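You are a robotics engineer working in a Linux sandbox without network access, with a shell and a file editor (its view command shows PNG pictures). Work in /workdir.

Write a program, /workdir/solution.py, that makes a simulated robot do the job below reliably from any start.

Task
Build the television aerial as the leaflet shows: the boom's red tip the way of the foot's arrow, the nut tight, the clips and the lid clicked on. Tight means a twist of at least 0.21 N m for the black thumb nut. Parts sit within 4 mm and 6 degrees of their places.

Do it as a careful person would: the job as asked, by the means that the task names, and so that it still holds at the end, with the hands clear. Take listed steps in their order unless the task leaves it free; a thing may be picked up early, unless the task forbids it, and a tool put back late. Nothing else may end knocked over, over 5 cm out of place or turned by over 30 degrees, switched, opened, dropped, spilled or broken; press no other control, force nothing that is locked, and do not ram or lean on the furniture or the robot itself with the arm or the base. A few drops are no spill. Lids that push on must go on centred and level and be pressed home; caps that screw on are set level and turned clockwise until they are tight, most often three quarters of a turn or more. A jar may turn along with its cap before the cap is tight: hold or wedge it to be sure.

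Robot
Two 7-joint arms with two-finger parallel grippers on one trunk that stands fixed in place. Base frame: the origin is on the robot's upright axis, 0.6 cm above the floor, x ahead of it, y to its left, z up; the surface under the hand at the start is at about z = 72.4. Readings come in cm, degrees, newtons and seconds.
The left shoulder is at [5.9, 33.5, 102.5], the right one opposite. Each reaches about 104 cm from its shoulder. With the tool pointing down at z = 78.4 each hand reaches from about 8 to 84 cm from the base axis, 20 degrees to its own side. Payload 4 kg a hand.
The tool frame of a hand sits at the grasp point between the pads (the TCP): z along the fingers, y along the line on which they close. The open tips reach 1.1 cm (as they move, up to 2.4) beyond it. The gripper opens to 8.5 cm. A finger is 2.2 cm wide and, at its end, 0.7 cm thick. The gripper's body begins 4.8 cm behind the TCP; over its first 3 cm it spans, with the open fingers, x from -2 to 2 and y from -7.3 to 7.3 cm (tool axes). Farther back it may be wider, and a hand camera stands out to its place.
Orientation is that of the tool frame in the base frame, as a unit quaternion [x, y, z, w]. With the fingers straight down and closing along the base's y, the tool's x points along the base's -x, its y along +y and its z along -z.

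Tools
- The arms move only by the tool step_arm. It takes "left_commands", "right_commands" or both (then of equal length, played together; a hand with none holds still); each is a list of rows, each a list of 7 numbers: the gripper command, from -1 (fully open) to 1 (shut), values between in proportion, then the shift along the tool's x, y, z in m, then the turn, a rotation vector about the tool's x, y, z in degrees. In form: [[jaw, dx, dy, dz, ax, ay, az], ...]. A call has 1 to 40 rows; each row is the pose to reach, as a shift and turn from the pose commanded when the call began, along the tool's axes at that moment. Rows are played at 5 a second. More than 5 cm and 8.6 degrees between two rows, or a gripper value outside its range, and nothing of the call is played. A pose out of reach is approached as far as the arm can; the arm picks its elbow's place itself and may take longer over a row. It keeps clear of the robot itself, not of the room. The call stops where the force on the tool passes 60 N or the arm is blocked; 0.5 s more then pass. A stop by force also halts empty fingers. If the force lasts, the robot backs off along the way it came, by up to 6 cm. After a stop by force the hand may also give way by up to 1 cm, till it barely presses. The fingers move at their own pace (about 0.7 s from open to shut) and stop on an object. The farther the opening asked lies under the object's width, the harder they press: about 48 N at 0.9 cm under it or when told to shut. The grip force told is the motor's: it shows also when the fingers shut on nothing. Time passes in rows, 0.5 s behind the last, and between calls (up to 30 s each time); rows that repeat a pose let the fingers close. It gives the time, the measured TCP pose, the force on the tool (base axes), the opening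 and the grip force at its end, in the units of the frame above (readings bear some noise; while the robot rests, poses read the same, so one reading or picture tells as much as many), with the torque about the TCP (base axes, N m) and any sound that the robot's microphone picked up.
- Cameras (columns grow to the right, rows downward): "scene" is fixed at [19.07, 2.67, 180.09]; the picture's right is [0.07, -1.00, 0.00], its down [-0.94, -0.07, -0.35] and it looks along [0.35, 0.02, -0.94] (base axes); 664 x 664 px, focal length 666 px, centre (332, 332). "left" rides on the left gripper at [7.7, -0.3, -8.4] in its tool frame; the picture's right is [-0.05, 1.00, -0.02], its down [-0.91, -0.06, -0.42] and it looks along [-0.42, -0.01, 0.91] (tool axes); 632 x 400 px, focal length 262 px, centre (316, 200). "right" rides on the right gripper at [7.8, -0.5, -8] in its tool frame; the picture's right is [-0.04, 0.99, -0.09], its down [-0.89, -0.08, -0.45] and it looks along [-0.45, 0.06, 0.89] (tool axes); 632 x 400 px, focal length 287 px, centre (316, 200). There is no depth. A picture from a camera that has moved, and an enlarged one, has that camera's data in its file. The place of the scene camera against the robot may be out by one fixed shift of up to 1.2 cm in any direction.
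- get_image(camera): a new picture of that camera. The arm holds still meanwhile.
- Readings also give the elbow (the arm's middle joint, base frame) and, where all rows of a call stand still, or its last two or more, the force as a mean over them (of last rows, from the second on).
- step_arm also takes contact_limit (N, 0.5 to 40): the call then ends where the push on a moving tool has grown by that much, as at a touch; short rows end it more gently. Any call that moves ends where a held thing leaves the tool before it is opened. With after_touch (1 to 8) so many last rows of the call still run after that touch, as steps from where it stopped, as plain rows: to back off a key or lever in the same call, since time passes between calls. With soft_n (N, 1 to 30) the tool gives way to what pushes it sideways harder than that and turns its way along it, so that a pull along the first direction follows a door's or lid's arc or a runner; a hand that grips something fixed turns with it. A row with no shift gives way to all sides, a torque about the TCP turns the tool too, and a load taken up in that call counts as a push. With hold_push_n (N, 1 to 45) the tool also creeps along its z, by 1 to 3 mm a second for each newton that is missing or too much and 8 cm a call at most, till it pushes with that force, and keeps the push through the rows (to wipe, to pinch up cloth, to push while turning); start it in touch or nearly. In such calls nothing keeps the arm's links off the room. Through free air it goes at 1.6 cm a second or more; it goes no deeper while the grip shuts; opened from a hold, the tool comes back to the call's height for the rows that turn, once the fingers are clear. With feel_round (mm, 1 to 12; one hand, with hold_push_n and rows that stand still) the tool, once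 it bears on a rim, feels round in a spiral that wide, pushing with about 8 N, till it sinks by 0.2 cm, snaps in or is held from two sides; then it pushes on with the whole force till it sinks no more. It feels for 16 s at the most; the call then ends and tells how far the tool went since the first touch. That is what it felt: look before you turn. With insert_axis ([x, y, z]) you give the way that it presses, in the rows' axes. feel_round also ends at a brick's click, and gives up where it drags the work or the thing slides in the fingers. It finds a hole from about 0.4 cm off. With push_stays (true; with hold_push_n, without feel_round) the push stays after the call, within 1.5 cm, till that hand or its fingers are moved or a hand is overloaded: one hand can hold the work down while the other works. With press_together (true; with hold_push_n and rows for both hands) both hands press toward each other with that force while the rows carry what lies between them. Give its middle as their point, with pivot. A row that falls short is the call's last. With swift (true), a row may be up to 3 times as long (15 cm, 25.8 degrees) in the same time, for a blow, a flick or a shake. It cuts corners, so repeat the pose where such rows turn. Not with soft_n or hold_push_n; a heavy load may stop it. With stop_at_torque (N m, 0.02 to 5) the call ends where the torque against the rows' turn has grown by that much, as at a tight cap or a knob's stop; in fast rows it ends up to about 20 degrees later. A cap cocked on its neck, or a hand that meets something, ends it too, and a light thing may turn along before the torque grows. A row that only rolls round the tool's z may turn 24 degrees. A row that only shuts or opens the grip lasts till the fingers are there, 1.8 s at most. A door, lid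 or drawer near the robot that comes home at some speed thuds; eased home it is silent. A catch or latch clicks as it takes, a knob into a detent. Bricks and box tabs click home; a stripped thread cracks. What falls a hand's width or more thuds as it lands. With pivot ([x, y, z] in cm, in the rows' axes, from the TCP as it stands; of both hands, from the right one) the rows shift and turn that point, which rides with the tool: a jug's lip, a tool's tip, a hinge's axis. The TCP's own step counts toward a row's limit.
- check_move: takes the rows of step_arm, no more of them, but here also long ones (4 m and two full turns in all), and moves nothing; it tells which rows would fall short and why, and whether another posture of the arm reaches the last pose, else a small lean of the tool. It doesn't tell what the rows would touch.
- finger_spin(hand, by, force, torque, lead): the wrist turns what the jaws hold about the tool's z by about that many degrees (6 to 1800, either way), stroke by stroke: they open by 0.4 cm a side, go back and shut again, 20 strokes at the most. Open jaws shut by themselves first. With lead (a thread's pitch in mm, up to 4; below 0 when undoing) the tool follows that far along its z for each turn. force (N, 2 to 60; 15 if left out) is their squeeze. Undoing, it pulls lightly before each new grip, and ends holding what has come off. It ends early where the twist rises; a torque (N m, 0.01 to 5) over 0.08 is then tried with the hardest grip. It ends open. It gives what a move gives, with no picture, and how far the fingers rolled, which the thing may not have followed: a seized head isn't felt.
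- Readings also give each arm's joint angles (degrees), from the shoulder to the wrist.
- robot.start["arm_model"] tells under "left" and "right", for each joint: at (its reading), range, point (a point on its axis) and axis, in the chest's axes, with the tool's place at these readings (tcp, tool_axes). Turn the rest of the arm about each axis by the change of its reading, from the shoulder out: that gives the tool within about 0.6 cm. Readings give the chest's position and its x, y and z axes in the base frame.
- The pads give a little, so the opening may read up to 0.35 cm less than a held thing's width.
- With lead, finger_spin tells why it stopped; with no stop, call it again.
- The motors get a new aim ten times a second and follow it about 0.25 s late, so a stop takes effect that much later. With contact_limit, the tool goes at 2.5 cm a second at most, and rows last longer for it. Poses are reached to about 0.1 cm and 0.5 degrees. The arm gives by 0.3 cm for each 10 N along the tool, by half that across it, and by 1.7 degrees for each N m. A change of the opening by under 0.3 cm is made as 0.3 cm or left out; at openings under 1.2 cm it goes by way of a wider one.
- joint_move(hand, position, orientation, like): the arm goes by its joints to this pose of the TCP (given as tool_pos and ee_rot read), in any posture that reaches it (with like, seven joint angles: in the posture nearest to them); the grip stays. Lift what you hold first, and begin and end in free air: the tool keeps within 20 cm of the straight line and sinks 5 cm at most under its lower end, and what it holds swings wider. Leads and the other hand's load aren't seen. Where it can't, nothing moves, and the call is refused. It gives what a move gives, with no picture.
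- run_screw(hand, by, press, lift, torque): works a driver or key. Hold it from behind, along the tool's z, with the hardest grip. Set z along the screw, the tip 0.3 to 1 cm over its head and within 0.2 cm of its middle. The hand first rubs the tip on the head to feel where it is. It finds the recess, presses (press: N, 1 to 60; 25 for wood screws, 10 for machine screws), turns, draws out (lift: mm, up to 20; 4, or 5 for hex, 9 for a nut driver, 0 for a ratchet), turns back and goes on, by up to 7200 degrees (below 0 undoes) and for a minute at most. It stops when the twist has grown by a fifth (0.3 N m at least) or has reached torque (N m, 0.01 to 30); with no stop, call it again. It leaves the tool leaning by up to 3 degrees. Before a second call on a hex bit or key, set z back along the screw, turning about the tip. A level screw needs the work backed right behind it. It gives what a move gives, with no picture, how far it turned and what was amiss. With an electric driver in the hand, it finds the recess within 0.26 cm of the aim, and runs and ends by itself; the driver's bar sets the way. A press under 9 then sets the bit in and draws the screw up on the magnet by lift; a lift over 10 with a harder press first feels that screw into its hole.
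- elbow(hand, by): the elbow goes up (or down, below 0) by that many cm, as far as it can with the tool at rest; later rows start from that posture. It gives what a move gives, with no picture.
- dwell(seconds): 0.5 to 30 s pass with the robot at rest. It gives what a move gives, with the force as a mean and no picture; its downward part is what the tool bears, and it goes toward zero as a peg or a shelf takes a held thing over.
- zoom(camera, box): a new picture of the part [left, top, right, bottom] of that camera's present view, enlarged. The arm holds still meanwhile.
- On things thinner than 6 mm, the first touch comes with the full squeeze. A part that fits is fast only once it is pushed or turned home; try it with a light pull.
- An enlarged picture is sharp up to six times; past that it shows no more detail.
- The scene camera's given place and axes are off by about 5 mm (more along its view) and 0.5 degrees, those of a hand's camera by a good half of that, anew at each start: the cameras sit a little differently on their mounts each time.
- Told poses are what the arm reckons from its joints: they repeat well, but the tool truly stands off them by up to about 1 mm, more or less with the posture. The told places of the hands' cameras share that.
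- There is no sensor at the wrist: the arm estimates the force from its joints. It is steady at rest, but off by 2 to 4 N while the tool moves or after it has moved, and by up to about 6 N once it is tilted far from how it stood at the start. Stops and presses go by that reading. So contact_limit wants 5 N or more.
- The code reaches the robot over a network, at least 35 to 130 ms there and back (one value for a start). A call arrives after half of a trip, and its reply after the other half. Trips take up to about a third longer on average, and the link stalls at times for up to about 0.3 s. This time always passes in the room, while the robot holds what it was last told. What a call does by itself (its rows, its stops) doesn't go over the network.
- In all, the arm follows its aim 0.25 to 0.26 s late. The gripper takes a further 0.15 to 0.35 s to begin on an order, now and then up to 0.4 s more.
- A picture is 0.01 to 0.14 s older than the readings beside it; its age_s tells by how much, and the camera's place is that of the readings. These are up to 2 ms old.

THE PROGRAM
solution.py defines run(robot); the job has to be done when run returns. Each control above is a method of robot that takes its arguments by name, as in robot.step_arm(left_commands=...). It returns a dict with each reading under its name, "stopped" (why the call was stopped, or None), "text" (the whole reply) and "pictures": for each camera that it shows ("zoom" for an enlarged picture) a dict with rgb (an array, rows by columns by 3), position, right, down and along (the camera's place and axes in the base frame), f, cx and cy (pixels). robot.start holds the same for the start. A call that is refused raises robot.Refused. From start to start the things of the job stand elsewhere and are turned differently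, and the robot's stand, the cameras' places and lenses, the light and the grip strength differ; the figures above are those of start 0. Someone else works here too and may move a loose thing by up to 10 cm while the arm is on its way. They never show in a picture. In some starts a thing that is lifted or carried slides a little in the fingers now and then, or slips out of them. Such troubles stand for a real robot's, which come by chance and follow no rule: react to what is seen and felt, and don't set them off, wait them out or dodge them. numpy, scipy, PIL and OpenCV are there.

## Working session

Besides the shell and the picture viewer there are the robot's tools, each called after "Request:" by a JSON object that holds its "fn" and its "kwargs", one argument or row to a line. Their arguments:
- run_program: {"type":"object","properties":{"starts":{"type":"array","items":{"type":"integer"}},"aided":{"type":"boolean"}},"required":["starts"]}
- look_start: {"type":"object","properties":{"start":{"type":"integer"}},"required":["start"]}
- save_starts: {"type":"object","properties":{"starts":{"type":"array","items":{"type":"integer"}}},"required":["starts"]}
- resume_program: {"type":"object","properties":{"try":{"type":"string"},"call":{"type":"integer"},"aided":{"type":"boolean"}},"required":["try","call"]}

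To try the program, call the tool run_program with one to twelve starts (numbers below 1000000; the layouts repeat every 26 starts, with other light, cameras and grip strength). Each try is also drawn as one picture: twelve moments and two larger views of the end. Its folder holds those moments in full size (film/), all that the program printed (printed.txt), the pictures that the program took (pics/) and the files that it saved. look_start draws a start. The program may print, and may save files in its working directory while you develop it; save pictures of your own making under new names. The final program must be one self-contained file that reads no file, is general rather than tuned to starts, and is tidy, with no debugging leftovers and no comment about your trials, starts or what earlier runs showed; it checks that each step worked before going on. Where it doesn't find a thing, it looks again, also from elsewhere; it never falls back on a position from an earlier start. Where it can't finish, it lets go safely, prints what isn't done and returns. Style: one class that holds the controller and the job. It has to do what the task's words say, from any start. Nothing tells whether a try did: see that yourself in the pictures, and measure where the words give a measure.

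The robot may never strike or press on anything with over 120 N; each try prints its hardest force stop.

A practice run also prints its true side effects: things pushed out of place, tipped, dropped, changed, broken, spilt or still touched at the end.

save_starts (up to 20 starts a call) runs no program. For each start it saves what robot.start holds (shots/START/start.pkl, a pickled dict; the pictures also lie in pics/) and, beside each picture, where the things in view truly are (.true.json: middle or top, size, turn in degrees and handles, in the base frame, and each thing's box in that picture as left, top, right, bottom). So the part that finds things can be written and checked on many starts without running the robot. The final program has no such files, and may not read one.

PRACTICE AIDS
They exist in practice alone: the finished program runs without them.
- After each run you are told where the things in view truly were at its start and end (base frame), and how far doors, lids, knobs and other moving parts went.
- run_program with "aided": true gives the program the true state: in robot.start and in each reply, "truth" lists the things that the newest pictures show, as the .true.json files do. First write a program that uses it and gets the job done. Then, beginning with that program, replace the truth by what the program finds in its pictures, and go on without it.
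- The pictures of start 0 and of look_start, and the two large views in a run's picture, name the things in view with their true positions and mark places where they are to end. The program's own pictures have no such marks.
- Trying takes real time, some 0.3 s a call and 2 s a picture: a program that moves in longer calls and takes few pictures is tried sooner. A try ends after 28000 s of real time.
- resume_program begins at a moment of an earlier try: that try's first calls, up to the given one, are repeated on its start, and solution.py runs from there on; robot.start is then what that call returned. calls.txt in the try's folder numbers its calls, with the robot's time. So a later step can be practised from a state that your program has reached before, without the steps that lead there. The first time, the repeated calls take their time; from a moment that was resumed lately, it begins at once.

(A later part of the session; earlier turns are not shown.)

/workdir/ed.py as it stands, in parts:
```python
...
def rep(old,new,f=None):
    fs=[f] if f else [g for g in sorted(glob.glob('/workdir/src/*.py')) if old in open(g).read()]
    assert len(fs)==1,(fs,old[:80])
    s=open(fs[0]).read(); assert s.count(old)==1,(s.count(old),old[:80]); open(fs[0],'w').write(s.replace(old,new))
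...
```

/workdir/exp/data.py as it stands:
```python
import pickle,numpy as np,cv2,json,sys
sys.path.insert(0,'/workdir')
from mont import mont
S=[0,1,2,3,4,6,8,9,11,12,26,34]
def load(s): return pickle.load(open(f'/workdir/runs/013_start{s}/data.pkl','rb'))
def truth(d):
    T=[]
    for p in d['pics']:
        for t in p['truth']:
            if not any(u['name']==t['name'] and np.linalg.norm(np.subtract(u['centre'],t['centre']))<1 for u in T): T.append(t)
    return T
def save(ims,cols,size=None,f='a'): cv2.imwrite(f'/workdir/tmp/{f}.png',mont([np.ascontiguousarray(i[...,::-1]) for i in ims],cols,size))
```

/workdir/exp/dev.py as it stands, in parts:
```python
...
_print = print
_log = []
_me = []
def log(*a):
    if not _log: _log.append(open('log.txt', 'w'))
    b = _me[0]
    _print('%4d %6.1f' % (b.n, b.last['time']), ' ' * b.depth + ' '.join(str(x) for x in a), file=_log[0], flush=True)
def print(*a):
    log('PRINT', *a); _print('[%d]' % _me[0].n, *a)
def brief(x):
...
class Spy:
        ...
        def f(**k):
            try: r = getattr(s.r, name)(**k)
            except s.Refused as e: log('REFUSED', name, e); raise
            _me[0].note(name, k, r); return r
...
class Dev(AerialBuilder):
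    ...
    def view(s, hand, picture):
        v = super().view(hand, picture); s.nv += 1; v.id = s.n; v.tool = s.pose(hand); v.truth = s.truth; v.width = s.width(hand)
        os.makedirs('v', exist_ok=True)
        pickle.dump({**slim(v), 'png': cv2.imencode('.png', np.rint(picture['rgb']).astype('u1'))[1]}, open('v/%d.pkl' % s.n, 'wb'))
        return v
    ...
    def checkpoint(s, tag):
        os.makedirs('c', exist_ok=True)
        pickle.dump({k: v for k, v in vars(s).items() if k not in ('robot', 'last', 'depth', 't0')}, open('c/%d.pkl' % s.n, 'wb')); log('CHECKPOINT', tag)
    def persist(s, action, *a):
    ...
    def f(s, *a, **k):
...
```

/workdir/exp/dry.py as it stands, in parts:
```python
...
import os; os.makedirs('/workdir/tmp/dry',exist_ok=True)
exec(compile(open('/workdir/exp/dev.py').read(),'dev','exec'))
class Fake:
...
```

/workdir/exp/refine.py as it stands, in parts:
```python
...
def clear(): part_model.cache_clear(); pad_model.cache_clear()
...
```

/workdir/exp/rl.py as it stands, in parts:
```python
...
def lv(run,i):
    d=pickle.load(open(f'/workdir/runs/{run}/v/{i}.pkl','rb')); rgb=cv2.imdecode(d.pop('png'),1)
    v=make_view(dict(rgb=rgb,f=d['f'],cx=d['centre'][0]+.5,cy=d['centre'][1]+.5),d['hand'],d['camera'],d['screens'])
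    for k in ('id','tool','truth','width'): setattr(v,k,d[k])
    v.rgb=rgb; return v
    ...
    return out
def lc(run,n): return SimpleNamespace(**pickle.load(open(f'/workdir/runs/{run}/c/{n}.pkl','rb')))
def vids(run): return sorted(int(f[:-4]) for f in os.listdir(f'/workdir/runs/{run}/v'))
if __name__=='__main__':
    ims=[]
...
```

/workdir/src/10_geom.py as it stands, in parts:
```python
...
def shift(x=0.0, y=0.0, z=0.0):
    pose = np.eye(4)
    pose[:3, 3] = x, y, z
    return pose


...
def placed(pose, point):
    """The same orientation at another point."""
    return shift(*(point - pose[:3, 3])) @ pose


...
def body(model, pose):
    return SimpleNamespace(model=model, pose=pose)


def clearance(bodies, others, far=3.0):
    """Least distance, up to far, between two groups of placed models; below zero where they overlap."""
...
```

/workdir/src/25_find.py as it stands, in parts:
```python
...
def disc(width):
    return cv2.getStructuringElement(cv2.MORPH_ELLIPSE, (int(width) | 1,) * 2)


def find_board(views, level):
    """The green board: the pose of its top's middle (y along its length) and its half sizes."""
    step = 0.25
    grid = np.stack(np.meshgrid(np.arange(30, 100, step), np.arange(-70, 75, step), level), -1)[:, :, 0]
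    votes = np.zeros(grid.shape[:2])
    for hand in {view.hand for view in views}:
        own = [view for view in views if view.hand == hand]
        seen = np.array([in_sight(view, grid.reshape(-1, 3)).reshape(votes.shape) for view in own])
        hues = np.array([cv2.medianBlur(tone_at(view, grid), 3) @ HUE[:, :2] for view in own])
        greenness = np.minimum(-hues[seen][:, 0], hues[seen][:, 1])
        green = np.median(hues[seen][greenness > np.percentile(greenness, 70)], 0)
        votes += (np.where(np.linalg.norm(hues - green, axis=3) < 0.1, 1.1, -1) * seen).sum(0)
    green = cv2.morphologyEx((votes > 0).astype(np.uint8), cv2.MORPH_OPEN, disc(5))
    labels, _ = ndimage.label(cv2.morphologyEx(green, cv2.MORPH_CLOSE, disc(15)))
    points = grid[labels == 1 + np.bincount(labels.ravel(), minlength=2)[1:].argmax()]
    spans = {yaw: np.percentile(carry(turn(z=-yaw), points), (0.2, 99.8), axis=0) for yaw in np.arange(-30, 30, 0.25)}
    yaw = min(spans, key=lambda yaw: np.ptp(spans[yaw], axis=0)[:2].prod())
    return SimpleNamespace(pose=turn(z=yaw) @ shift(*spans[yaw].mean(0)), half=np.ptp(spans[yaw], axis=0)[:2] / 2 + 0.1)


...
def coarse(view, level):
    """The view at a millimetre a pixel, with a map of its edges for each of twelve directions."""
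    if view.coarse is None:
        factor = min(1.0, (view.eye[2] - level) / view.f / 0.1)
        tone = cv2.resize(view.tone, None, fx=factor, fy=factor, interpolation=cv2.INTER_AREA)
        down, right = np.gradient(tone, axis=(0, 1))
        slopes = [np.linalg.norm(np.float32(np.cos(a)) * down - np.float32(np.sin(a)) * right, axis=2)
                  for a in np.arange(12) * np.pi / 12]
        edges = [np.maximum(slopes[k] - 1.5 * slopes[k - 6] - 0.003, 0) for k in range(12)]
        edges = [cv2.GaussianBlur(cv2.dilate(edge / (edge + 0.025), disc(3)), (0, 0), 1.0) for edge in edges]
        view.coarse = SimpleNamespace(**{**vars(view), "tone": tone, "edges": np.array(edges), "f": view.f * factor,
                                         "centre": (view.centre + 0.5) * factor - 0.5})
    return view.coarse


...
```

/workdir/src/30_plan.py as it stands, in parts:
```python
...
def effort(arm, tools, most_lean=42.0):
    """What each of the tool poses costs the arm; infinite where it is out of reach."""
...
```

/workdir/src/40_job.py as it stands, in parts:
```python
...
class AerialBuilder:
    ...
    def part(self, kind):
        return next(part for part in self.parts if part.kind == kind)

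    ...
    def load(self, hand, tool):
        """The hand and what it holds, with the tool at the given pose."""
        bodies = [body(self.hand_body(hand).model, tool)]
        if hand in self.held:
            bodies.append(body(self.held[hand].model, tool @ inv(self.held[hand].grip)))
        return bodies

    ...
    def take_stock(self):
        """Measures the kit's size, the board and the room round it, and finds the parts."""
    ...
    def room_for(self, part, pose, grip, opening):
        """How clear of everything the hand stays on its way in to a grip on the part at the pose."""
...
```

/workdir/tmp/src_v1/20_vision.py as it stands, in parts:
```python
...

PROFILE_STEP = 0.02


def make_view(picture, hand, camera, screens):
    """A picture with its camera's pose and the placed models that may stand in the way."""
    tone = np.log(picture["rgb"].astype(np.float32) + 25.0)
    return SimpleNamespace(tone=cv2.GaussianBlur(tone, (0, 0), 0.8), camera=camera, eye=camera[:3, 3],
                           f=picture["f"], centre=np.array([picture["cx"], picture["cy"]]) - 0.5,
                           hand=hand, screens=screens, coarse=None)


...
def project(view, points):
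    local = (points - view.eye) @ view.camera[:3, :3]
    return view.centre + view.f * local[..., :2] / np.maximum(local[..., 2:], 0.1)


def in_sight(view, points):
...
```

```bash
cd /workdir && cat exp/lib.py && grep -n "\.tone\|\"tone\"\|\.edges" src/*.py exp/lib.py exp/dev.py | cut -c1-170; grep " find " runs/018_start1/log.txt | cut -c1-200 | head -3
```

```text
import glob,time
from data import *
for f in sorted(glob.glob('/workdir/src/*.py')): exec(compile(open(f).read(),f,'exec'))
np.set_printoptions(precision=2,suppress=True,linewidth=170)
def cam_of(p):
    T=np.eye(4); T[:3,:3]=Rotation.from_matrix(np.c_[p['right'],p['down'],p['along']]).as_matrix(); T[:3,3]=p['position']; return T
def tool_of(p):
    T=np.eye(4); T[:3,3],T[:3,:3]=p['pose']; return T
def view_of(p,C=np.eye(4),screen=True):
    v=make_view(p,p['hand'],cam_of(p)@C,[body(hand_model(round(p['width'],1),False),tool_of(p))] if screen else []); v.rgb=p['rgb']; return v
def draw(v,items,k=1,crop=None):
    im=cv2.resize(v.rgb if hasattr(v,'rgb') else np.clip(np.exp(v.tone)-25,0,255).astype('u1'),None,fx=k,fy=k,interpolation=cv2.INTER_CUBIC); A=[]
    for m,T in items:
        P=outline(m,T,v)[0]
        for u in (project(v,P)+.5)*k-.5: cv2.circle(im,(int(u[0]*16),int(u[1]*16)),16,(255,0,255),-1,cv2.LINE_AA,4); A.append(u)
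    if crop and A:
        c=(np.min(A,0)+np.max(A,0))/2; x=int(np.clip(c[0]-crop[0]/2,0,max(0,im.shape[1]-crop[0]))); y=int(np.clip(c[1]-crop[1]/2,0,max(0,im.shape[0]-crop[1]))); im=im[y:y+crop[1],x:x+crop[0]]
    return im
def calib(d,h):
    ps=[p for p in d['pics'] if p['tag']=='fingers' and p['hand']==h]
    pairs=[(pad_model(p['width']),view_of(p,screen=False)) for p in ps]
    T=tool_of(ps[1]); r=fit(pairs,T,.3,.3,pivot=carry(inv(T),pairs[0][1].eye))
    cam=pairs[1][1].camera
    return inv(cam)@T@inv(r.pose)@cam,r,pairs
src/20_vision.py:25:    seen = ((pixels > 3) & (pixels < np.array(view.tone.shape[1::-1]) - 4)).all(1)
src/20_vision.py:33:    return cv2.remap(view.tone, project(view, points).astype(np.float32), None, cv2.INTER_LINEAR,
src/25_find.py:89:        tone = cv2.resize(view.tone, None, fx=factor, fy=factor, interpolation=cv2.INTER_AREA)
src/25_find.py:95:        view.coarse = SimpleNamespace(**{**vars(view), "tone": tone, "edges": np.array(edges), "f": view.f * factor,
src/25_find.py:104:    tone = cv2.medianBlur(((view.tone - 3.15) * 100).astype(np.uint8), int(3.6 * least * per_cm) | 1)
src/25_find.py:132:            at = np.clip(np.rint(at).astype(int) + nudges[:, None], 0, np.array(view.tone.shape[1::-1]) - 1)
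src/25_find.py:133:            match = view.edges[way, at[..., 1], at[..., 0]].sum(1) / (len(way) + 0.1 * len(model.points))
src/40_job.py:188:        whole = np.array(wide.tone.shape[1::-1])
exp/lib.py:12:    im=cv2.resize(v.rgb if hasattr(v,'rgb') else np.clip(np.exp(v.tone)-25,0,255).astype('u1'),None,fx=k,fy=k,interpolation=cv2.INTER_CUBIC); A=[]
 101  171.6   find boom [46, 52, 58, 64, 70, 77, 83, 89, 95, 101] {} boomP(50.32 -5.72 74.41 y87.9 t0.1) ERR [ 0.04 -0.04 -0.01] yaw 87.9/88.0 tilt 0.1/0 z [74.4, 76.2] cpu 4
 101  171.6   find yellow [46, 52, 58, 64, 70, 77, 83, 89, 95, 101] {} yellowP(59.87 -43.27 75.04 y-61.8 t89.0) ERR [ 0.04 -0.11 -0.04] yaw -61.8/-63.0 tilt 89.0/90 z [74.4, 75.9] cpu 1
 101  171.6   find yellow [46, 52, 58, 64, 70, 77, 83, 89, 95, 101] {} yellowP(69.96 -48.92 74.39 y18.7 t86.5) ERR [-0.02 -0.08 -0.03] yaw 18.7/-100.0 tilt 86.5/87 z [73.1, 76.0] cpu 1
```

```bash
cd /workdir && python3 - <<'E'
from ed import *
rep('''PROFILE_STEP = 0.02
''','''PROFILE_STEP = 0.02
TONE_STEP = np.float32(1e-4)  # pictures are kept as 16-bit logarithms, so that contrast doesn't depend on the light
''')
rep('''    tone = np.log(picture["rgb"].astype(np.float32) + 25.0)
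    return SimpleNamespace(tone=cv2.GaussianBlur(tone, (0, 0), 0.8), camera=camera, eye=camera[:3, 3],
''','''    tone = cv2.GaussianBlur(np.log1p(picture["rgb"] / np.float32(25)), (0, 0), 0.8)
    return SimpleNamespace(tone=(tone / TONE_STEP).astype(np.uint16), camera=camera, eye=camera[:3, 3],
''')
rep('''    return cv2.remap(view.tone, project(view, points).astype(np.float32), None, cv2.INTER_LINEAR,
                     borderMode=cv2.BORDER_REPLICATE)
''','''    return TONE_STEP * cv2.remap(view.tone, project(view, points).astype(np.float32), None, cv2.INTER_LINEAR,
                                 borderMode=cv2.BORDER_REPLICATE)
''')
rep("down, right = np.gradient(tone, axis=(0, 1))","down, right = np.gradient(TONE_STEP * tone, axis=(0, 1))")
rep('''        edges = [cv2.GaussianBlur(cv2.dilate(edge / (edge + 0.025), disc(3)), (0, 0), 1.0) for edge in edges]
''','''        edges = [cv2.dilate(np.rint(255 * edge / (edge + 0.025)).astype(np.uint8), disc(3)) for edge in edges]
        edges = [cv2.GaussianBlur(edge, (0, 0), 1.0) for edge in edges]
''')
rep('''    tone = cv2.medianBlur(((view.tone - 3.15) * 100).astype(np.uint8), int(3.6 * least * per_cm) | 1)
    tone = tone[::2, ::2] / np.float32(100)
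''','''    tone = cv2.medianBlur((view.tone // 100).astype(np.uint8), int(3.6 * least * per_cm) | 1)
    tone = tone[::2, ::2] * TONE_STEP * 100
''')
rep("match = view.edges[way, at[..., 1], at[..., 0]].sum(1) / (len(way)","match = view.edges[way, at[..., 1], at[..., 0]].sum(1) / 255 / (len(way)")
E
python3 -c "import numpy; print(numpy.__version__)"
cat > exp/stock.py <<'E'
"""replay take_stock from the views kept by a run: stock.py 018_1 ..."""
from rl import *
import resource,re
exec(compile(open('/workdir/exp/dev.py').read(),'dev','exec'))
def replay(run):
    os.makedirs('/workdir/tmp/stock',exist_ok=True); os.chdir('/workdir/tmp/stock'); _me.clear(); _log[:]=[sys.stdout]
    cs=sorted(int(f[:-4]) for f in os.listdir(f'/workdir/runs/{run}/c'))
    c=next(c for c in map(lambda n:lc(run,n),cs) if c.stage==2)
    b=Dev.__new__(Dev); vars(b).update(vars(c)); b.depth=0; b.last={'time':0}; _me.append(b)
    ids=[i for i in vids(run) if i>c.n][:10]
    def survey(o=0):
        V=[lv(run,i) for i in ids]; b.truth=[t for v in V[::-1] for t in (v.truth or [])]
        for v in V: del v.rgb
        return V
    b.survey=survey; b.take_stock(); return b
if __name__=='__main__':
    for a in sys.argv[1:]:
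        replay(a.replace('_','_start')); _print('rss',resource.getrusage(0).ru_maxrss//1024,'cpu',time.process_time())
E
cd exp && OMP_NUM_THREADS=1 python3 stock.py 018_1 | sed -E 's/\[46.*\{\}//' | cut -c1-170
```

```text
2.3.5
  40    0.0 > take_stock
  40    0.0  find boom  boomP(50.32 -5.72 74.41 y87.9 t0.1) ERR [ 0.04 -0.04 -0.01] yaw 87.9/88.0 tilt 0.1/0 z [74.4, 76.2] cpu 2
  40    0.0  find yellow  yellowP(59.87 -43.27 75.04 y-61.8 t89.0) ERR [ 0.04 -0.11 -0.04] yaw -61.8/-63.0 tilt 89.0/90 z [74.4, 75.9] cpu 1
  40    0.0  find yellow  yellowP(69.96 -48.92 74.39 y18.7 t86.5) ERR [-0.02 -0.08 -0.03] yaw 18.7/-100.0 tilt 86.5/87 z [73.1, 76.0] cpu 1
  40    0.0  find orange  orangeP(52.86 -29.56 74.26 y83.4 t1.4) ERR [-0.06 -0.13 -0.14] yaw 83.4/84.0 tilt 1.4/0 z [74.4, 77.2] cpu 1
  40    0.0  find orange  orangeP(70.72 -30.40 75.08 y87.9 t91.4) ERR [-0.03 -0.1  -0.06] yaw 87.9/87.0 tilt 91.4/90 z [74.4, 75.9] cpu 1
  40    0.0  find blue  blueP(53.68 -39.80 75.05 y-176.2 t90.5) ERR [-0.02 -0.1  -0.06] yaw -176.2/-176.0 tilt 90.5/90 z [74.4, 75.9] cpu 1
  40    0.0  find blue  blueP(45.75 -44.38 75.00 y-14.7 t89.5) ERR [ 0.01 -0.14 -0.08] yaw -14.7/-19.0 tilt 89.5/90 z [74.4, 75.9] cpu 1
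  40    0.0  find dipole  dipoleP(60.96 23.91 74.34 y77.0 t1.5) ERR [-0.   -0.07 -0.01] yaw 77.0/77.0 tilt 1.5/0 z [74.4, 77.5] cpu 1
  40    0.0  find lid  lidP(60.52 18.01 74.27 y158.2 t0.1) ERR [-0.07 -0.09 -0.09] yaw 158.2/158.0 tilt 0.1/0 z [74.4, 75.7] cpu 1
  40    0.0  find reflector  reflectorP(61.05 30.60 74.35 y79.5 t0.8) ERR [-0.03 -0.01 -0.05] yaw 79.5/79.0 tilt 0.8/0 z [74.4, 77.2] cpu 7
  40    0.0  find nut  nutP(75.19 -39.79 74.29 y0.0 t0.3) ERR [-0.01 -0.09 -0.06] yaw 0.0/-68.0 tilt 0.3/0 z [74.4, 76.1] cpu 2
  40    0.0  find balun  balunP(56.36 11.78 74.26 y20.0 t0.5) ERR [-0.14  0.08 -0.11] yaw 20.0/-159.0 tilt 0.5/0 z [74.4, 75.9] cpu 0
rss 381 cpu 29.681994784
```

```bash
cd /workdir && python3 - <<'E'
from ed import *
rep('''    votes = np.zeros(grid.shape[:2])
''','''    votes, strips = np.zeros(grid.shape[:2]), grid.reshape(20, -1, 3)
''')
rep("seen = np.array([in_sight(view, grid.reshape(-1, 3)).reshape(votes.shape) for view in own])",
    "seen = np.reshape([in_sight(view, strip) for view in own for strip in strips], (-1, *votes.shape))")
E
cd exp; OMP_NUM_THREADS=1 python3 /tmp/m.py | grep -v " find " | sed -n '3,5p;$p'; cd ..; ./lg.sh 018_start11 101 200 200 | grep -v " find .*\[46" | head -90
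```

```text
measure_foot (205, 44, 208) (301, 49, 301)
find_board (301, 49, 301) (301, 49, 301)
find_room (301, 49, 301) (301, 49, 301)
search (260, 49, 348) (298, 49, 348)
 101 64.7 < overlook view
 101 64.7 > place_foot
 101 64.7 > move_aside boomP(56.03 4.92 73.69 y86.1 t0.5)
 101 64.7 > pick_up boomP(56.03 4.92 73.69 y86.1 t0.5) f
 101 64.7 > take boomP(56.03 4.92 73.69 y86.1 t0.5) f
 102 68.9 . joint l 0 T(56.31 8.48 82.98 y-94 l-0,-0) F [1.1,0.5,-1.3] Tz 0.16 w 8.51 g 0.0 J [26,46,1,79,-1,56,69] tw-68 E [33,20,132] 
 102 68.9 > inspect left boomP(56.03 4.92 73.69 y86.1 t0.5)
 104 68.9 refit boomP(56.09 4.94 73.71 y86.2 t0.3) True sc 0.91 n271 mv [0.06 0.02 0.03] 0.3 ERR [0.01 0.06 0.1 ] yaw 86.2/86.0 tilt 0.3/0 z [73.6,75.6]
 104 68.9 refit orangeP(59.40 -21.65 73.54 y73.1 t0.5) False sc 0.00 n0 mv [0. 0. 0.] 0.0 ERR [ 0.02 -0.05 -0.09] yaw 73.1/-107.0 tilt 0.5/0 z [73.6,76.8]
 104 68.9 refit lidP(62.09 1.67 73.39 y137.7 t2.9) True sc 0.81 n67 mv [ 0.1 0.09 -0.08] 3.3 ERR [ 0.16 0.07 -0.2 ] yaw 137.7/-42.0 tilt 2.9/0 z [73.6,75.0]
 104 68.9 > close_on left boomP(56.09 4.94 73.71 y86.2 t0.3) 368 3.07
 105 71.8 . l 2 T(56.33 8.52 83.01 y-94 l-0,-0) F [1.2,0.3,-1.2] Tz 0.17 w 3.07 g 0.0 J [26,46,1,79,-1,56,69] tw-68 E [33,20,132] 
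 106 73.6 . l 5 T(56.31 8.56 79.23 y-94 l-0,-0) F [0.4,-0.4,0.6] Tz 0.23 w 3.07 g 0.1 J [26,49,0,80,-1,51,69] tw-68 E [35,20,130] 
 107 76.2 . l 9 {contact_limit: 6.0} T(56.32 8.52 76.56 y-94 l0,-0) F [-0.4,-0.9,-0.6] Tz 0.15 w 3.07 g 0.0 J [26,51,0,82,0,47,69] tw-68 E [36,19,129] 
 108 78.0 . l 2 T(56.32 8.52 76.59 y-94 l0,-0) F [-1.1,-0.7,-0.7] Tz 0.15 w 1.6 g 44.0 J [26,51,0,82,0,47,69] tw-68 E [36,19,129] 
 108 78.0 < take left
 109 81.0 . l 11 {contact_limit: 10.0} T(56.41 8.51 80.57 y-94 l0,-0) F [0.1,0.2,-3.0] Tz 0.09 w 1.6 g 44.0 J [26,48,0,80,0,52,68] tw-68 E [34,20,131] 
 109 81.0 < pick_up left
 109 81.0 > set_down left
 109 81.0 > free_place left
 109 81.0 < free_place P(30.55 1.18 72.93 y85.8 t0.0) cpu 8.4
 110 105.3 . joint l 0 T(47.83 4.81 79.49 y-94 l-0,-0) F [-1.6,-0.3,-1.2] Tz 0.17 w 0.0 g 35.1 J [33,43,-1,93,1,44,60] tw-60 E [30,18,133] STOP stopped (left hand): the held thing left the tool 
 110 105.3 RAISE the boom slipped out of the fingers
 110 105.3 PRINT setback: the boom slipped out of the fingers
 110 105.3 > recover
 110 105.3 > free_hands
 111 107.0 . l 5 T(48.25 5.12 84.59 y-94 l0,-0) F [-0.4,0.4,-2.2] Tz 0.2 w 0.0 g 35.2 J [32,38,-1,91,1,51,60] tw-60 E [28,19,135] 
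 111 107.0 > hunt boomP(47.55 1.23 76.62 y85.5 t0.2)
 111 107.0 > views_over [47.55 1.23 76.62]
 111 107.0 > overlook right 46.55 -5.77
 112 110.6 . joint l 0 T(39.99 42.02 103.02 y0 l-0,-0) F [0.0,0.6,-0.6] Tz 0.08 w 0.0 g 35.8 J [-14,8,2,101,0,71,15] tw-14 E [11,35,144] 
 113 113.7 . joint r 0 T(46.48 -5.73 103.57 y0 l15,-0) F [-1.7,-0.9,2.2] Tz 0.01 w 8.51 g 0.0 J [39,17,-1,90,11,62,-44] tw-44 E [16,-26,143] 
 118 113.7 < overlook view
 118 113.7 > overlook right 38.55 1.23
 119 117.5 . joint r 0 T(38.54 1.23 103.46 y0 l14,0) F [-1.5,0.9,1.8] Tz -0.01 w 8.51 g 0.1 J [53,17,-1,90,12,65,-58] tw-58 E [14,-23,143] 
 124 117.5 < overlook view
 124 117.5 > overlook right 46.55 9.23
 125 121.5 . joint r 0 T(46.57 9.26 103.44 y0 l14,-0) F [-2.5,-0.9,1.2] Tz 0.04 w 8.51 g 0.0 J [52,32,0,66,12,73,-55] tw-55 E [20,-16,138] 
 130 121.5 < overlook view
 130 121.5 < views_over [view view view]
 130 121.5 find boom [118,124,130] {near: array([47.55,1.23,76.62]),tumbled: True,height: 0.0} boomP(50.54 2.86 73.79 y77.2 t89.5) ERR [ 0.07 -0.06 0.1 ] yaw 77.2/86.0 tilt 89.5/90 z [72.8,74.6] cpu 8
 130 121.5 > place_foot
 130 121.5 > move_aside boomP(50.54 2.86 73.79 y77.2 t89.5)
 130 121.5 > pick_up boomP(50.54 2.86 73.79 y77.2 t89.5) f
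 130 121.5 > take boomP(50.54 2.86 73.79 y77.2 t89.5) f
 131 142.1 . joint r 0 T(61.99 -29.08 103.98 y-0 l-0,-0) F [0.1,1.8,2.9] Tz 0.15 w 8.51 g 0.1 J [4,36,-1,57,0,87,-4] tw-5 E [31,-32,136] 
 132 145.6 . joint l 0 T(49.99 6.44 82.31 y-94 l-1,0) F [0.0,0.8,-1.0] Tz 0.1 w 0.0 g 35.4 J [31,42,0,89,0,50,63] tw-62 E [30,19,134] 
 132 145.6 > inspect left boomP(50.54 2.86 73.79 y77.2 t89.5)
 133 147.5 . l 2 T(50.12 6.44 82.33 y-94 l-1,0) F [0.4,0.2,-0.7] Tz 0.08 w 8.51 g 0.0 J [31,42,0,89,0,50,63] tw-62 E [30,19,134] 
 135 147.5 refit boomP(50.50 2.91 73.69 y63.4 t89.5) True sc 0.90 n189 mv [-0.03 0.05 -0.1 ] 0.1 ERR [ 0.04 -0.01 -0. ] yaw 63.4/86.0 tilt 89.5/90 z [72.8,74.6]
 135 147.5 > close_on left boomP(50.50 2.91 73.69 y63.4 t89.5) 386 3.07
 136 150.1 . l 2 T(50.12 6.44 82.33 y-94 l-1,0) F [0.8,0.2,-0.8] Tz 0.08 w 3.07 g 0.1 J [31,42,0,89,0,50,63] tw-62 E [30,19,134] 
 137 151.9 . l 5 T(49.87 6.53 78.46 y-94 l-1,0) F [0.4,-0.5,-0.9] Tz 0.16 w 3.07 g 0.1 J [31,45,0,91,0,44,63] tw-62 E [32,18,132] 
 138 154.5 . l 9 {contact_limit: 6.0} T(50.01 6.54 75.80 y-93 l-0,0) F [0.6,0.3,-0.2] Tz 0.18 w 3.07 g 0.0 J [31,48,0,92,0,40,62] tw-62 E [33,18,131] 
 139 156.0 . l 2 T(49.98 6.54 75.81 y-93 l-0,0) F [0.6,0.4,0.4] Tz 0.17 w 2.05 g 44.0 J [31,48,0,92,0,40,62] tw-62 E [33,18,131] 
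 140 157.5 . l 2 T(49.98 6.54 75.82 y-93 l-0,0) F [1.6,0.5,0.2] Tz 0.17 w 3.04 g 0.2 J [31,48,0,92,0,40,62] tw-62 E [33,18,131] 
 140 157.5 RAISE the fingers missed the boom
 140 157.5 PRINT setback: the fingers missed the boom
 140 157.5 > recover
 140 157.5 > free_hands
 141 159.3 . l 5 T(50.02 6.50 80.86 y-93 l-0,0) F [0.5,-0.8,-0.9] Tz 0.07 w 3.04 g 0.1 J [30,43,-1,90,1,47,62] tw-62 E [31,19,133] 
 141 159.3 > place_foot
 141 159.3 > move_aside boomP(50.50 2.91 73.69 y63.4 t89.5)
 141 159.3 > pick_up boomP(50.50 2.91 73.69 y63.4 t89.5) f
 141 159.3 > take boomP(50.50 2.91 73.69 y63.4 t89.5) f
 142 160.5 . joint l 0 T(49.97 6.52 82.21 y-94 l-0,0) F [0.5,-0.6,-2.0] Tz 0.09 w 3.04 g 0.1 J [30,42,-1,90,1,49,62] tw-62 E [30,19,134] 
 142 160.5 > inspect left boomP(50.50 2.91 73.69 y63.4 t89.5)
 143 162.6 . l 2 T(49.96 6.51 82.20 y-94 l-0,0) F [0.5,-0.5,-2.1] Tz 0.08 w 8.51 g 0.0 J [30,42,-1,90,1,49,62] tw-62 E [30,19,134] 
 145 162.6 refit boomP(50.75 2.89 73.67 y53.2 t89.6) True sc 0.90 n189 mv [ 0.25 -0.02 -0.02] 0.4 ERR [ 0.09 0.08 -0.02] yaw 53.2/86.0 tilt 89.6/90 z [72.8,74.6]
 146 166.8 . joint l 0 T(39.90 42.03 102.97 y0 l0,0) F [0.4,0.5,-0.9] Tz 0.14 w 8.51 g 0.0 J [-13,7,2,102,0,71,15] tw-14 E [11,35,144] 
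 147 170.8 . joint r 0 T(49.59 -2.88 82.14 y86 l-0,0) F [-0.6,-0.2,1.5] Tz 0.26 w 8.51 g 0.0 J [34,43,-1,86,0,51,51] tw52 E [30,-18,133] 
 147 170.8 > inspect right boomP(50.75 2.89 73.67 y53.2 t89.6)
 149 170.8 refit boomP(50.77 2.77 73.63 y64.9 t89.6) True sc 0.91 n195 mv [ 0.02 -0.13 -0.03] 0.2 ERR [ 0.11 -0.05 -0.06] yaw 64.9/86.0 tilt 89.6/90 z [72.8,74.6]
 149 170.8 > close_on right boomP(50.77 2.77 73.63 y64.9 t89.6) 26 2.47
 150 173.6 . r 2 T(49.62 -2.90 82.17 y86 l-0,0) F [-0.8,-0.2,1.4] Tz 0.25 w 2.5 g 0.1 J [33,43,-1,86,0,51,51] tw52 E [30,-18,133] 
 151 175.3 . r 5 T(49.57 -2.97 78.40 y86 l-0,0) F [-1.0,1.4,3.3] Tz 0.22 w 2.5 g 0.0 J [33,47,-1,88,1,46,51] tw52 E [32,-17,131] 
 152 177.8 . r 9 {contact_limit: 6.0} T(49.65 -2.90 75.70 y86 l-0,0) F [-1.4,0.3,1.8] Tz 0.25 w 2.5 g 0.1 J [33,50,-2,88,1,43,51] tw52 E [33,-16,130] 
 153 179.5 . r 2 T(49.62 -2.91 75.69 y86 l-0,0) F [-1.3,1.1,1.1] Tz 0.15 w 1.6 g 43.9 J [33,49,-1,89,1,42,51] tw52 E [33,-16,130] 
 153 179.5 < take right
 154 182.5 . r 11 {contact_limit: 10.0} T(49.62 -2.94 79.64 y86 l-0,0) F [-0.9,0.9,-1.1] Tz -0.24 w 1.6 g 43.5 J [33,45,-2,88,1,47,51] tw52 E [31,-17,132] 
 154 182.5 < pick_up right
 154 182.5 > set_down right
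 154 182.5 > free_place right
 154 182.5 RAISE no free place for the boom
 154 182.5 PRINT setback: no free place for the boom
 154 182.5 > recover
 154 182.5 > free_hands
 155 192.0 . r 5 T(49.68 -2.93 82.69 y86 l-0,0) F [-0.8,2.0,0.3] Tz -0.06 w 1.6 g 44.0 J [33,43,-2,86,1,51,51] tw52 E [30,-18,133] 
 155 192.0 > set_down right
 155 192.0 > free_place right
```

```bash
cd /workdir/exp && cat > ck.py <<'E'
"""a Dev object from a checkpoint: ck('018_11',154, hand poses from log)"""
from rl import *
exec(compile(open('/workdir/exp/dev.py').read(),'dev','exec'))
def ck(run,n):
    run=run.replace('_','_start'); os.makedirs('/workdir/tmp/ck',exist_ok=True); os.chdir('/workdir/tmp/ck'); _me.clear(); _log[:]=[sys.stdout]
    b=Dev.__new__(Dev); vars(b).update(vars(lc(run,n))); b.depth=0; _me.append(b)
    b.last=getattr(b,'lastread',{'time':0})
    return b
E
python3 - <<'E'
import re
s=open('/workdir/exp/dev.py').read()
s=s.replace("""        os.makedirs('c', exist_ok=True)
""","""        os.makedirs('c', exist_ok=True); s.lastread = {k: v for k, v in s.last.items() if k != 'pictures'}
""")
open('/workdir/exp/dev.py','w').write(s)
E
cat > /tmp/d.py <<'E'
import sys; sys.path.insert(0,'/workdir/exp')
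from ck import *
from builtins import print
b=ck('018_11',154); p=b.held['right']; T=p.pose@p.grip
b.last.update(right_tool_pos=T[:3,3],right_ee_rot=Rotation.from_matrix(T[:3,:3]).as_quat())
print(p.grip,p.pose,b.board.pose,b.board.half,b.site,b.part('foot').pose)
pose=placed(p.pose,np.array([30.5,1.2,73.7]))
print(b.room_for(p,shift(z=.8)@pose,p.grip,p.width+1.5), clearance([body(p.model,pose)],b.reserved), effort(b.arms['right'],pose@p.grip))
for q in b.parts: print(brief(q))
E
OMP_NUM_THREADS=1 python3 /tmp/d.py
```

```text
[[ 1.    0.    0.   -5.74]
 [ 0.   -0.    1.   -2.07]
 [ 0.   -1.   -0.    0.79]
 [ 0.    0.    0.    1.  ]] [[ 0.07 -0.   -1.   50.8 ]
 [ 1.    0.    0.07  2.74]
 [ 0.   -1.    0.   77.6 ]
 [ 0.    0.    0.    1.  ]] [[ 1.    0.07  0.   67.35]
 [-0.07  1.    0.    4.78]
 [ 0.    0.    1.   73.7 ]
 [ 0.    0.    0.    1.  ]] [14.98 41.45] [[ 0.07 -1.    0.   39.69]
 [ 1.    0.07  0.    3.  ]
 [ 0.    0.    1.   72.9 ]
 [ 0.    0.    0.    1.  ]] [[-0.95 -0.3  -0.   73.17]
 [ 0.3  -0.95 -0.   18.01]
 [-0.   -0.    1.   73.7 ]
 [ 0.    0.    0.    1.  ]]
1.0 3.0 0.7385801519779072
footP(73.17 18.01 73.70 y162.2 t0.1)
boomP(50.80 2.74 77.60 y16.4 t89.9)
yellowP(57.20 -35.25 74.76 y116.3 t91.9)
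yellowP(57.22 -35.45 74.35 y116.6 t90.1)
orangeP(59.40 -21.65 73.54 y73.1 t0.5)
orangeP(74.99 -24.78 73.58 y66.9 t1.1)
blueP(56.69 -25.56 73.75 y75.3 t2.1)
blueP(71.90 -32.56 73.51 y86.9 t0.9)
dipoleP(70.59 34.19 73.49 y95.4 t0.8)
lidP(62.09 1.67 73.39 y137.7 t2.9)
reflectorP(77.81 40.20 73.49 y98.4 t1.5)
nutP(68.97 -32.82 73.54 y0.0 t0.7)
balunP(63.49 31.49 73.55 y30.4 t1.0)
```

View /workdir/runs/018_start11/film.png

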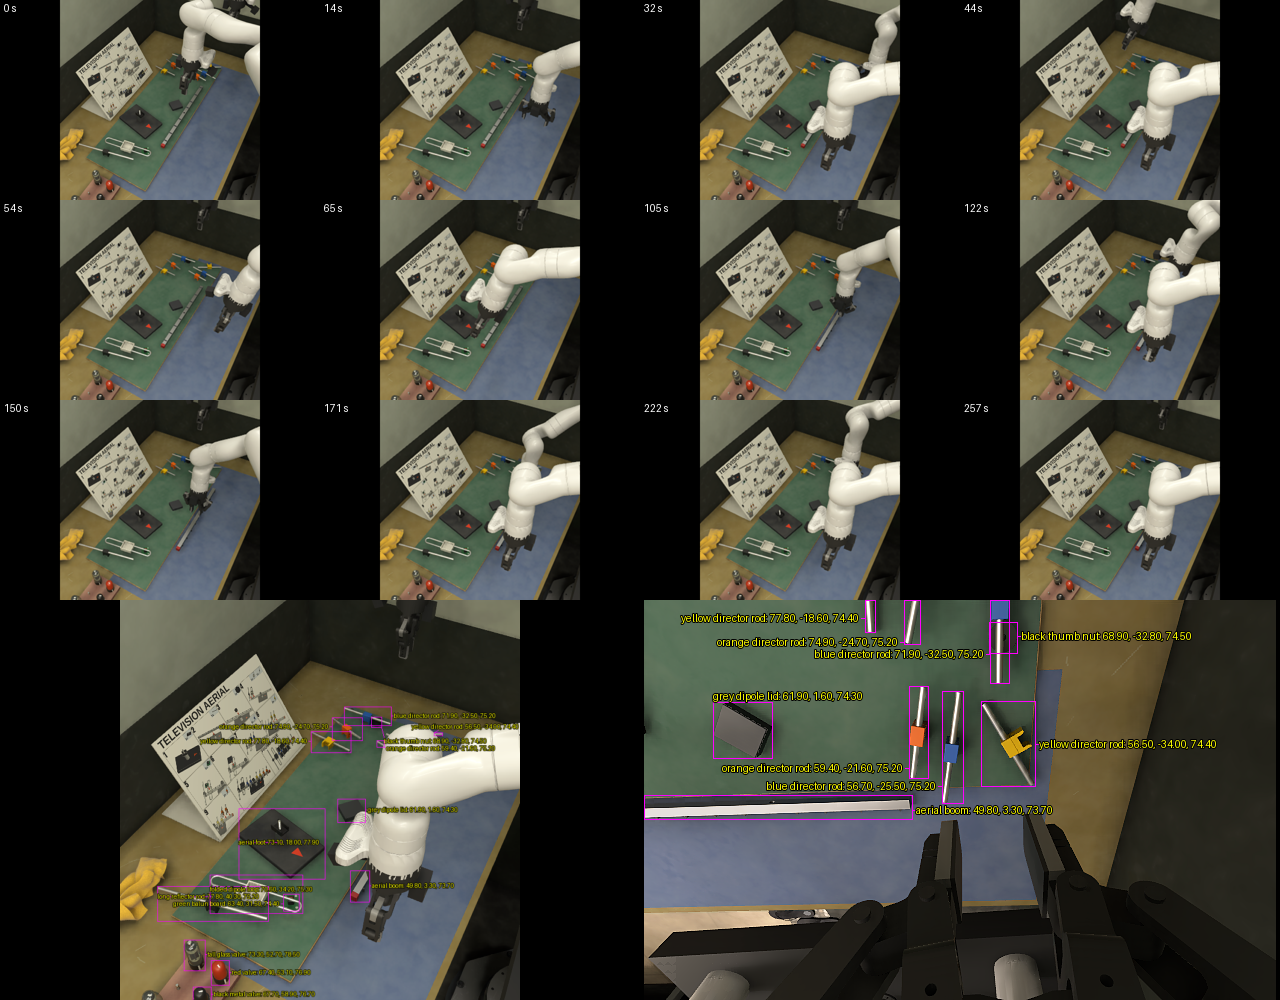

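```bash
cd /workdir && ./lg.sh 018_start1 180 222 190 | grep -v "overlook\|> take\|> pick_up" | head -44; echo ------; ./lg.sh 018_start9 120 136 190 | grep -v "overlook\|> take\|> pick_up"| head -24
```

```text
 180 560.6 . r 2 T(34.36 3.23 83.41 y-34 l-0,-1) F [-0.1,0.4,0.2] Tz 0.07 w 4.29 g 0.1 J [61,36,14,100,-11,46,-76] tw-87 E [18,-12,136] 
 181 562.2 . l 2 T(34.98 20.13 80.98 y88 l-1,-25) F [-1.3,-0.1,-1.3] Tz 0.06 w 4.0 g 0.0 J [-4,30,-4,134,-55,29,-36] tw34 E [27,35,139] 
 182 564.2 . l 6 T(35.07 22.87 86.86 y88 l-1,-25) F [-1.1,0.2,-2.4] Tz -0.11 w 4.0 g 0.0 J [-4,20,3,131,-41,42,-47] tw49 E [20,34,142] 
 183 566.2 . r 6 T(34.37 3.31 89.96 y-34 l-0,-1) F [-0.2,-1.0,0.2] Tz 0.1 w 4.29 g 0.0 J [62,30,15,96,-9,56,-78] tw-87 E [16,-15,139] 
 183 566.2 < tighten True
 183 566.2 > check_seated right nutP(34.30 3.17 80.63 y57.8 t0.2) nut@0 0.40
 184 568.2 . r 2 T(34.36 3.31 89.92 y-34 l-0,-1) F [-0.1,-0.9,0.4] Tz 0.11 w 8.51 g 0.1 J [62,30,15,96,-9,56,-78] tw-87 E [16,-15,139] 
 184 568.2 > look_at_seat right nut@0
 186 568.2 refit_aerial sc 0.89 n709 mv [0.01 0.05 0. ] 0.2 [ERR [ 0.06 -0.1 -0.08] yaw 88.0/88.0 tilt 0.3/0 z [78.8,80.6]]
 186 568.2 refit footP(34.40 3.19 73.65 y88.0 t0.1) True sc 0.85 n317 mv [ 0.01 -0.04 0.04] 0.1 ERR [-0.01 -0.11 0.06] yaw 88.0/88.0 tilt 0.1/0 z [73.6,81.2]
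 186 568.2 refit nutP(34.36 3.22 80.13 y88.0 t0.2) True sc 0.78 n136 mv [-0.03 0.03 -0.11] 0.3 ERR [-0.04 -0.08 -0.03] yaw 88.0/33.0 tilt 0.2/0 z [80.2,81.9]
 186 568.2 > install dipole@-12.8
 186 568.2 > bring dipole@-12.8
 186 568.2 > fetch dipole P(33.94 -8.81 79.18 y88.0 t0.3)
 187 574.4 . joint r 0 T(62.01 -29.00 104.01 y-0 l-0,0) F [0.8,1.2,0.5] Tz 0.17 w 8.51 g 0.1 J [4,36,1,56,-1,88,-4] tw-5 E [31,-32,136] 
 188 578.1 . joint l 0 T(61.23 24.00 85.08 y-13 l-1,-0) F [-0.5,0.5,-0.9] Tz -0.1 w 4.0 g 0.0 J [9,45,0,76,0,60,4] tw-4 E [35,29,132] 
 188 578.1 > inspect left dipoleP(60.96 23.91 74.34 y77.0 t1.5)
 189 580.3 . l 2 T(61.20 24.03 85.10 y-13 l-1,-0) F [-0.7,0.7,-1.3] Tz -0.07 w 8.51 g 0.0 J [9,45,0,76,0,60,4] tw-4 E [35,29,132] 
 191 580.3 refit dipoleP(61.00 23.93 74.44 y76.8 t1.6) True sc 0.72 n553 mv [0.04 0.02 0.1 ] 0.8 ERR [ 0.03 -0.04 0.09] yaw 76.8/77.0 tilt 1.6/0 z [74.4,77.5]
 191 580.3 refit lidP(60.63 18.09 74.37 y158.2 t0.7) True sc 0.76 n82 mv [0.11 0.08 0.1 ] 0.6 ERR [ 0.04 -0. 0.01] yaw 158.2/158.0 tilt 0.7/0 z [74.4,75.7]
 191 580.3 refit reflectorP(61.05 30.64 74.37 y79.2 t0.4) True sc 0.75 n149 mv [-0. 0.04 0.02] 0.5 ERR [-0.04 0.04 -0.03] yaw 79.2/79.0 tilt 0.4/0 z [74.4,77.2]
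 191 580.3 > close_on left dipoleP(61.00 23.93 74.44 y76.8 t1.6) 75 5.26
 192 582.7 . l 2 T(61.20 24.03 85.10 y-13 l-1,-0) F [-0.7,0.6,-1.3] Tz -0.07 w 5.25 g 0.0 J [9,45,0,76,0,60,4] tw-4 E [35,29,132] 
 193 584.4 . l 5 T(61.12 24.04 81.51 y-13 l-1,-1) F [-0.7,0.4,-0.6] Tz -0.16 w 5.25 g 0.1 J [8,47,-1,79,-1,55,5] tw-5 E [37,29,131] 
 194 587.0 . l 9 {contact_limit: 6.0} T(61.04 23.99 78.63 y-13 l-1,-1) F [-0.6,0.1,-1.6] Tz -0.04 w 5.25 g 0.1 J [8,50,-1,80,-1,51,6] tw-6 E [38,29,130] 
 195 588.8 . l 2 T(61.07 24.00 78.68 y-13 l-1,-2) F [-0.7,0.3,-1.0] Tz -0.09 w 2.75 g 41.6 J [8,50,-1,80,-1,52,6] tw-6 E [38,29,130] 
 196 590.5 . l 2 T(61.07 24.00 78.68 y-13 l-1,-2) F [-0.6,0.4,-0.9] Tz -0.09 w 5.28 g 0.1 J [8,50,-1,80,-1,52,6] tw-6 E [38,29,130] 
 196 590.5 RAISE the fingers missed the dipole
 196 590.5 PRINT setback: the fingers missed the dipole
 196 590.5 > recover
 196 590.5 > free_hands
 197 592.3 . l 5 T(61.21 24.13 83.69 y-13 l-1,-2) F [-0.7,0.4,-1.8] Tz -0.24 w 5.28 g 0.1 J [7,46,-1,77,-1,58,6] tw-6 E [36,30,132] 
 197 592.3 > install dipole@-12.8
 197 592.3 > bring dipole@-12.8
 197 592.3 > fetch dipole P(33.94 -8.81 79.18 y88.0 t0.3)
 198 593.7 . joint l 0 T(61.17 24.16 84.90 y-13 l-1,-1) F [-0.5,0.5,-1.7] Tz -0.23 w 5.28 g 0.2 J [8,45,-1,77,-1,59,5] tw-5 E [35,30,132] 
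 198 593.7 > inspect left dipoleP(61.00 23.93 74.44 y76.8 t1.6)
 199 595.5 . l 2 T(61.18 24.17 84.87 y-13 l-1,-1) F [-0.5,0.4,-1.9] Tz -0.22 w 8.51 g 0.1 J [8,45,-1,77,-1,59,5] tw-5 E [35,30,132] 
 201 595.5 refit dipoleP(61.00 23.93 74.44 y76.8 t1.6) False sc 0.41 n557 mv [ 0.19 0.56 -0.1 ] 0.9 ERR [-5.57 1.26 0.09] yaw 76.8/78.0 tilt 1.6/0 z [74.4,77.5]
 201 595.5 RAISE the dipole isnt where it was
 201 595.5 PRINT setback: the dipole isnt where it was
 201 595.5 > recover
 201 595.5 > free_hands
 202 598.0 . l 5 T(61.23 24.31 89.89 y-13 l-1,-1) F [0.0,0.5,-2.0] Tz -0.14 w 8.51 g 0.1 J [8,41,-1,74,-1,66,5] tw-5 E [34,30,134] 
------
 120 273.1 . l 5 T(59.86 5.40 79.13 y-96 l0,0) F [-0.5,-0.7,-0.6] Tz 0.14 w 3.13 g 0.1 J [26,54,-2,69,2,57,68] tw-68 E [37,18,127] 
 121 275.6 . l 9 {contact_limit: 6.0} T(59.89 5.45 76.38 y-96 l0,0) F [-0.2,0.3,1.8] Tz 0.15 w 3.13 g 0.0 J [26,56,-1,69,2,54,68] tw-68 E [38,18,126] 
 122 277.3 . l 2 T(59.88 5.45 76.39 y-96 l0,0) F [-0.1,0.3,2.0] Tz 0.15 w 1.6 g 61.7 J [26,56,-2,69,2,54,68] tw-68 E [38,18,126] 
 122 277.3 < take left
 123 280.2 . l 11 {contact_limit: 10.0} T(59.85 5.50 80.42 y-96 l0,0) F [0.4,0.0,-1.7] Tz -0.07 w 1.6 g 61.4 J [26,53,-2,68,2,59,67] tw-68 E [36,19,128] 
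 123 280.2 < pick_up left
 123 280.2 > set_down left
 123 280.2 > free_place left
 123 280.2 < free_place P(34.57 4.85 72.93 y84.3 t0.0) cpu 6.3
 124 290.1 . joint l 0 T(34.96 8.53 78.30 y-96 l-0,0) F [1.0,-0.6,-1.3] Tz -0.01 w 1.6 g 61.6 J [39,34,-1,118,1,27,54] tw-55 E [25,18,137] 
 125 292.8 . l 10 {contact_limit: 6.0} T(34.88 8.49 75.65 y-96 l0,0) F [-0.6,-0.2,1.6] Tz 0.09 w 1.6 g 61.9 J [40,38,0,120,2,22,54] tw-53 E [26,17,136] 
 125 292.8 > let_go left
 126 294.4 . l 2 T(34.88 8.51 75.55 y-96 l0,0) F [-0.5,-0.1,-0.3] Tz 0.21 w 2.79 g 0.1 J [40,38,0,120,2,22,54] tw-53 E [26,17,136] 
 127 296.3 . l 6 T(34.93 8.54 82.13 y-96 l0,0) F [0.0,0.2,-1.6] Tz -0.09 w 2.79 g 0.0 J [39,29,-2,117,2,33,54] tw-54 E [22,20,139] 
 127 296.3 > move_aside balunP(68.14 6.66 73.56 y128.5 t0.6)
 128 299.8 . joint l 0 T(67.24 7.94 83.11 y-51 l6,-9) F [0.0,0.1,-0.4] Tz 0.0 w 2.79 g 0.1 J [19,53,0,65,-7,54,36] tw-35 E [38,23,128] 
 128 299.8 > inspect left balunP(68.14 6.66 73.56 y128.5 t0.6)
 129 301.7 . l 2 T(67.22 7.94 83.12 y-51 l6,-9) F [0.0,0.1,-0.4] Tz 0.0 w 8.53 g 0.2 J [19,53,0,65,-7,54,36] tw-35 E [38,23,128] 
 131 301.7 refit balunP(68.14 6.67 73.56 y128.5 t0.6) True sc 0.85 n312 mv [-0. 0.01 -0.01] 1.2 ERR [0.05 0.06 0. ] yaw 128.5/128.0 tilt 0.6/0 z [73.6,75.3]
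 131 301.7 refit footP(75.45 -8.61 73.69 y89.2 t0.0) False sc 0.62 n25 mv [ 0.02 -0.14 0.03] 0.3 ERR [-0.05 0.19 0.07] yaw 89.2/89.0 tilt 0.0/0 z [73.6,82.4]
 131 301.7 refit lidP(70.66 15.70 73.41 y74.8 t0.4) True sc 0.82 n77 mv [-0.17 0.19 -0.04] 2.5 ERR [-0.03 0.1 -0.16] yaw 74.8/-106.0 tilt 0.4/0 z [73.6,75.1]
 131 301.7 > close_on left balunP(68.14 6.67 73.56 y128.5 t0.6) 70 3.01
 132 304.4 . l 2 T(67.22 7.94 83.12 y-51 l6,-9) F [0.0,0.2,-0.3] Tz -0.01 w 3.04 g 0.1 J [19,53,0,65,-7,54,36] tw-35 E [38,23,128] 
 133 306.1 . l 5 T(67.67 7.28 79.48 y-51 l6,-7) F [0.4,-0.5,1.0] Tz 0.2 w 3.04 g 0.1 J [20,57,0,63,-6,53,35] tw-34 E [39,21,126] 
```

Request:
{"fn": "save_starts", "kwargs": {
  "starts": [52,53,54,55,56,57,58,59,60,61,62,63,64,78,79,80,81,82,83,84]
}}

```text
shots/52: start.pkl, pics/000_scene.true.json, pics/000_right.true.json, pics/000_left.true.json
shots/53: start.pkl, pics/000_scene.true.json, pics/000_right.true.json, pics/000_left.true.json
shots/54: start.pkl, pics/000_scene.true.json, pics/000_right.true.json, pics/000_left.true.json
shots/55: start.pkl, pics/000_scene.true.json, pics/000_right.true.json, pics/000_left.true.json
shots/56: start.pkl, pics/000_scene.true.json, pics/000_right.true.json, pics/000_left.true.json
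shots/57: start.pkl, pics/000_scene.true.json, pics/000_right.true.json, pics/000_left.true.json
shots/58: start.pkl, pics/000_scene.true.json, pics/000_right.true.json, pics/000_left.true.json
shots/59: start.pkl, pics/000_scene.true.json, pics/000_right.true.json, pics/000_left.true.json
shots/60: start.pkl, pics/000_scene.true.json, pics/000_right.true.json, pics/000_left.true.json
shots/61: start.pkl, pics/000_scene.true.json, pics/000_right.true.json, pics/000_left.true.json
shots/62: start.pkl, pics/000_scene.true.json, pics/000_right.true.json, pics/000_left.true.json
shots/63: start.pkl, pics/000_scene.true.json, pics/000_right.true.json, pics/000_left.true.json
shots/64: start.pkl, pics/000_scene.true.json, pics/000_right.true.json, pics/000_left.true.json
shots/78: start.pkl, pics/000_scene.true.json, pics/000_right.true.json, pics/000_left.true.json
shots/79: start.pkl, pics/000_scene.true.json, pics/000_right.true.json, pics/000_left.true.json
shots/80: start.pkl, pics/000_scene.true.json, pics/000_right.true.json, pics/000_left.true.json
shots/81: start.pkl, pics/000_scene.true.json, pics/000_right.true.json, pics/000_left.true.json
shots/82: start.pkl, pics/000_scene.true.json, pics/000_right.true.json, pics/000_left.true.json
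shots/83: start.pkl, pics/000_scene.true.json, pics/000_right.true.json, pics/000_left.true.json
shots/84: start.pkl, pics/000_scene.true.json, pics/000_right.true.json, pics/000_left.true.json
```

```bash
cd /workdir && python3 - <<'E'
import json,glob,collections,os
T=collections.defaultdict(list)
S=sorted(map(int,os.listdir('shots')))
print(S)
for s in S:
    seen={}
    for f in glob.glob(f'shots/{s}/pics/*.true.json'):
        d=json.load(open(f)); d=d['things'] if isinstance(d,dict) else d
        for t in d: seen[(t['name'],tuple(t['centre']))]=t
    for (n,c),t in seen.items(): T[n].append(round(t.get('tilt',0)/3)*3)
for n,v in T.items(): print(n,sorted(collections.Counter(v).items()))
E
```

```text
[0, 1, 2, 3, 4, 5, 6, 7, 8, 9, 10, 11, 12, 52, 53, 54, 55, 56, 57, 58, 59, 60, 61, 62, 63, 64, 78, 79, 80, 81, 82, 83, 84]
aerial foot [(0, 33)]
aerial boom [(0, 33)]
green balun board [(0, 30), (15, 3)]
black thumb nut [(0, 30), (6, 3)]
long reflector rod [(0, 17), (90, 16)]
folded dipole loop [(0, 33)]
grey dipole lid [(0, 33)]
blue director rod [(0, 27), (87, 10), (90, 29)]
yellow director rod [(0, 26), (72, 3), (87, 4), (90, 32), (102, 1)]
orange director rod [(0, 32), (90, 32), (102, 1), (105, 1)]
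green work board [(0, 32)]
aerial leaflet [(0, 5)]
red valve [(0, 12)]
tall glass valve [(0, 7)]
```

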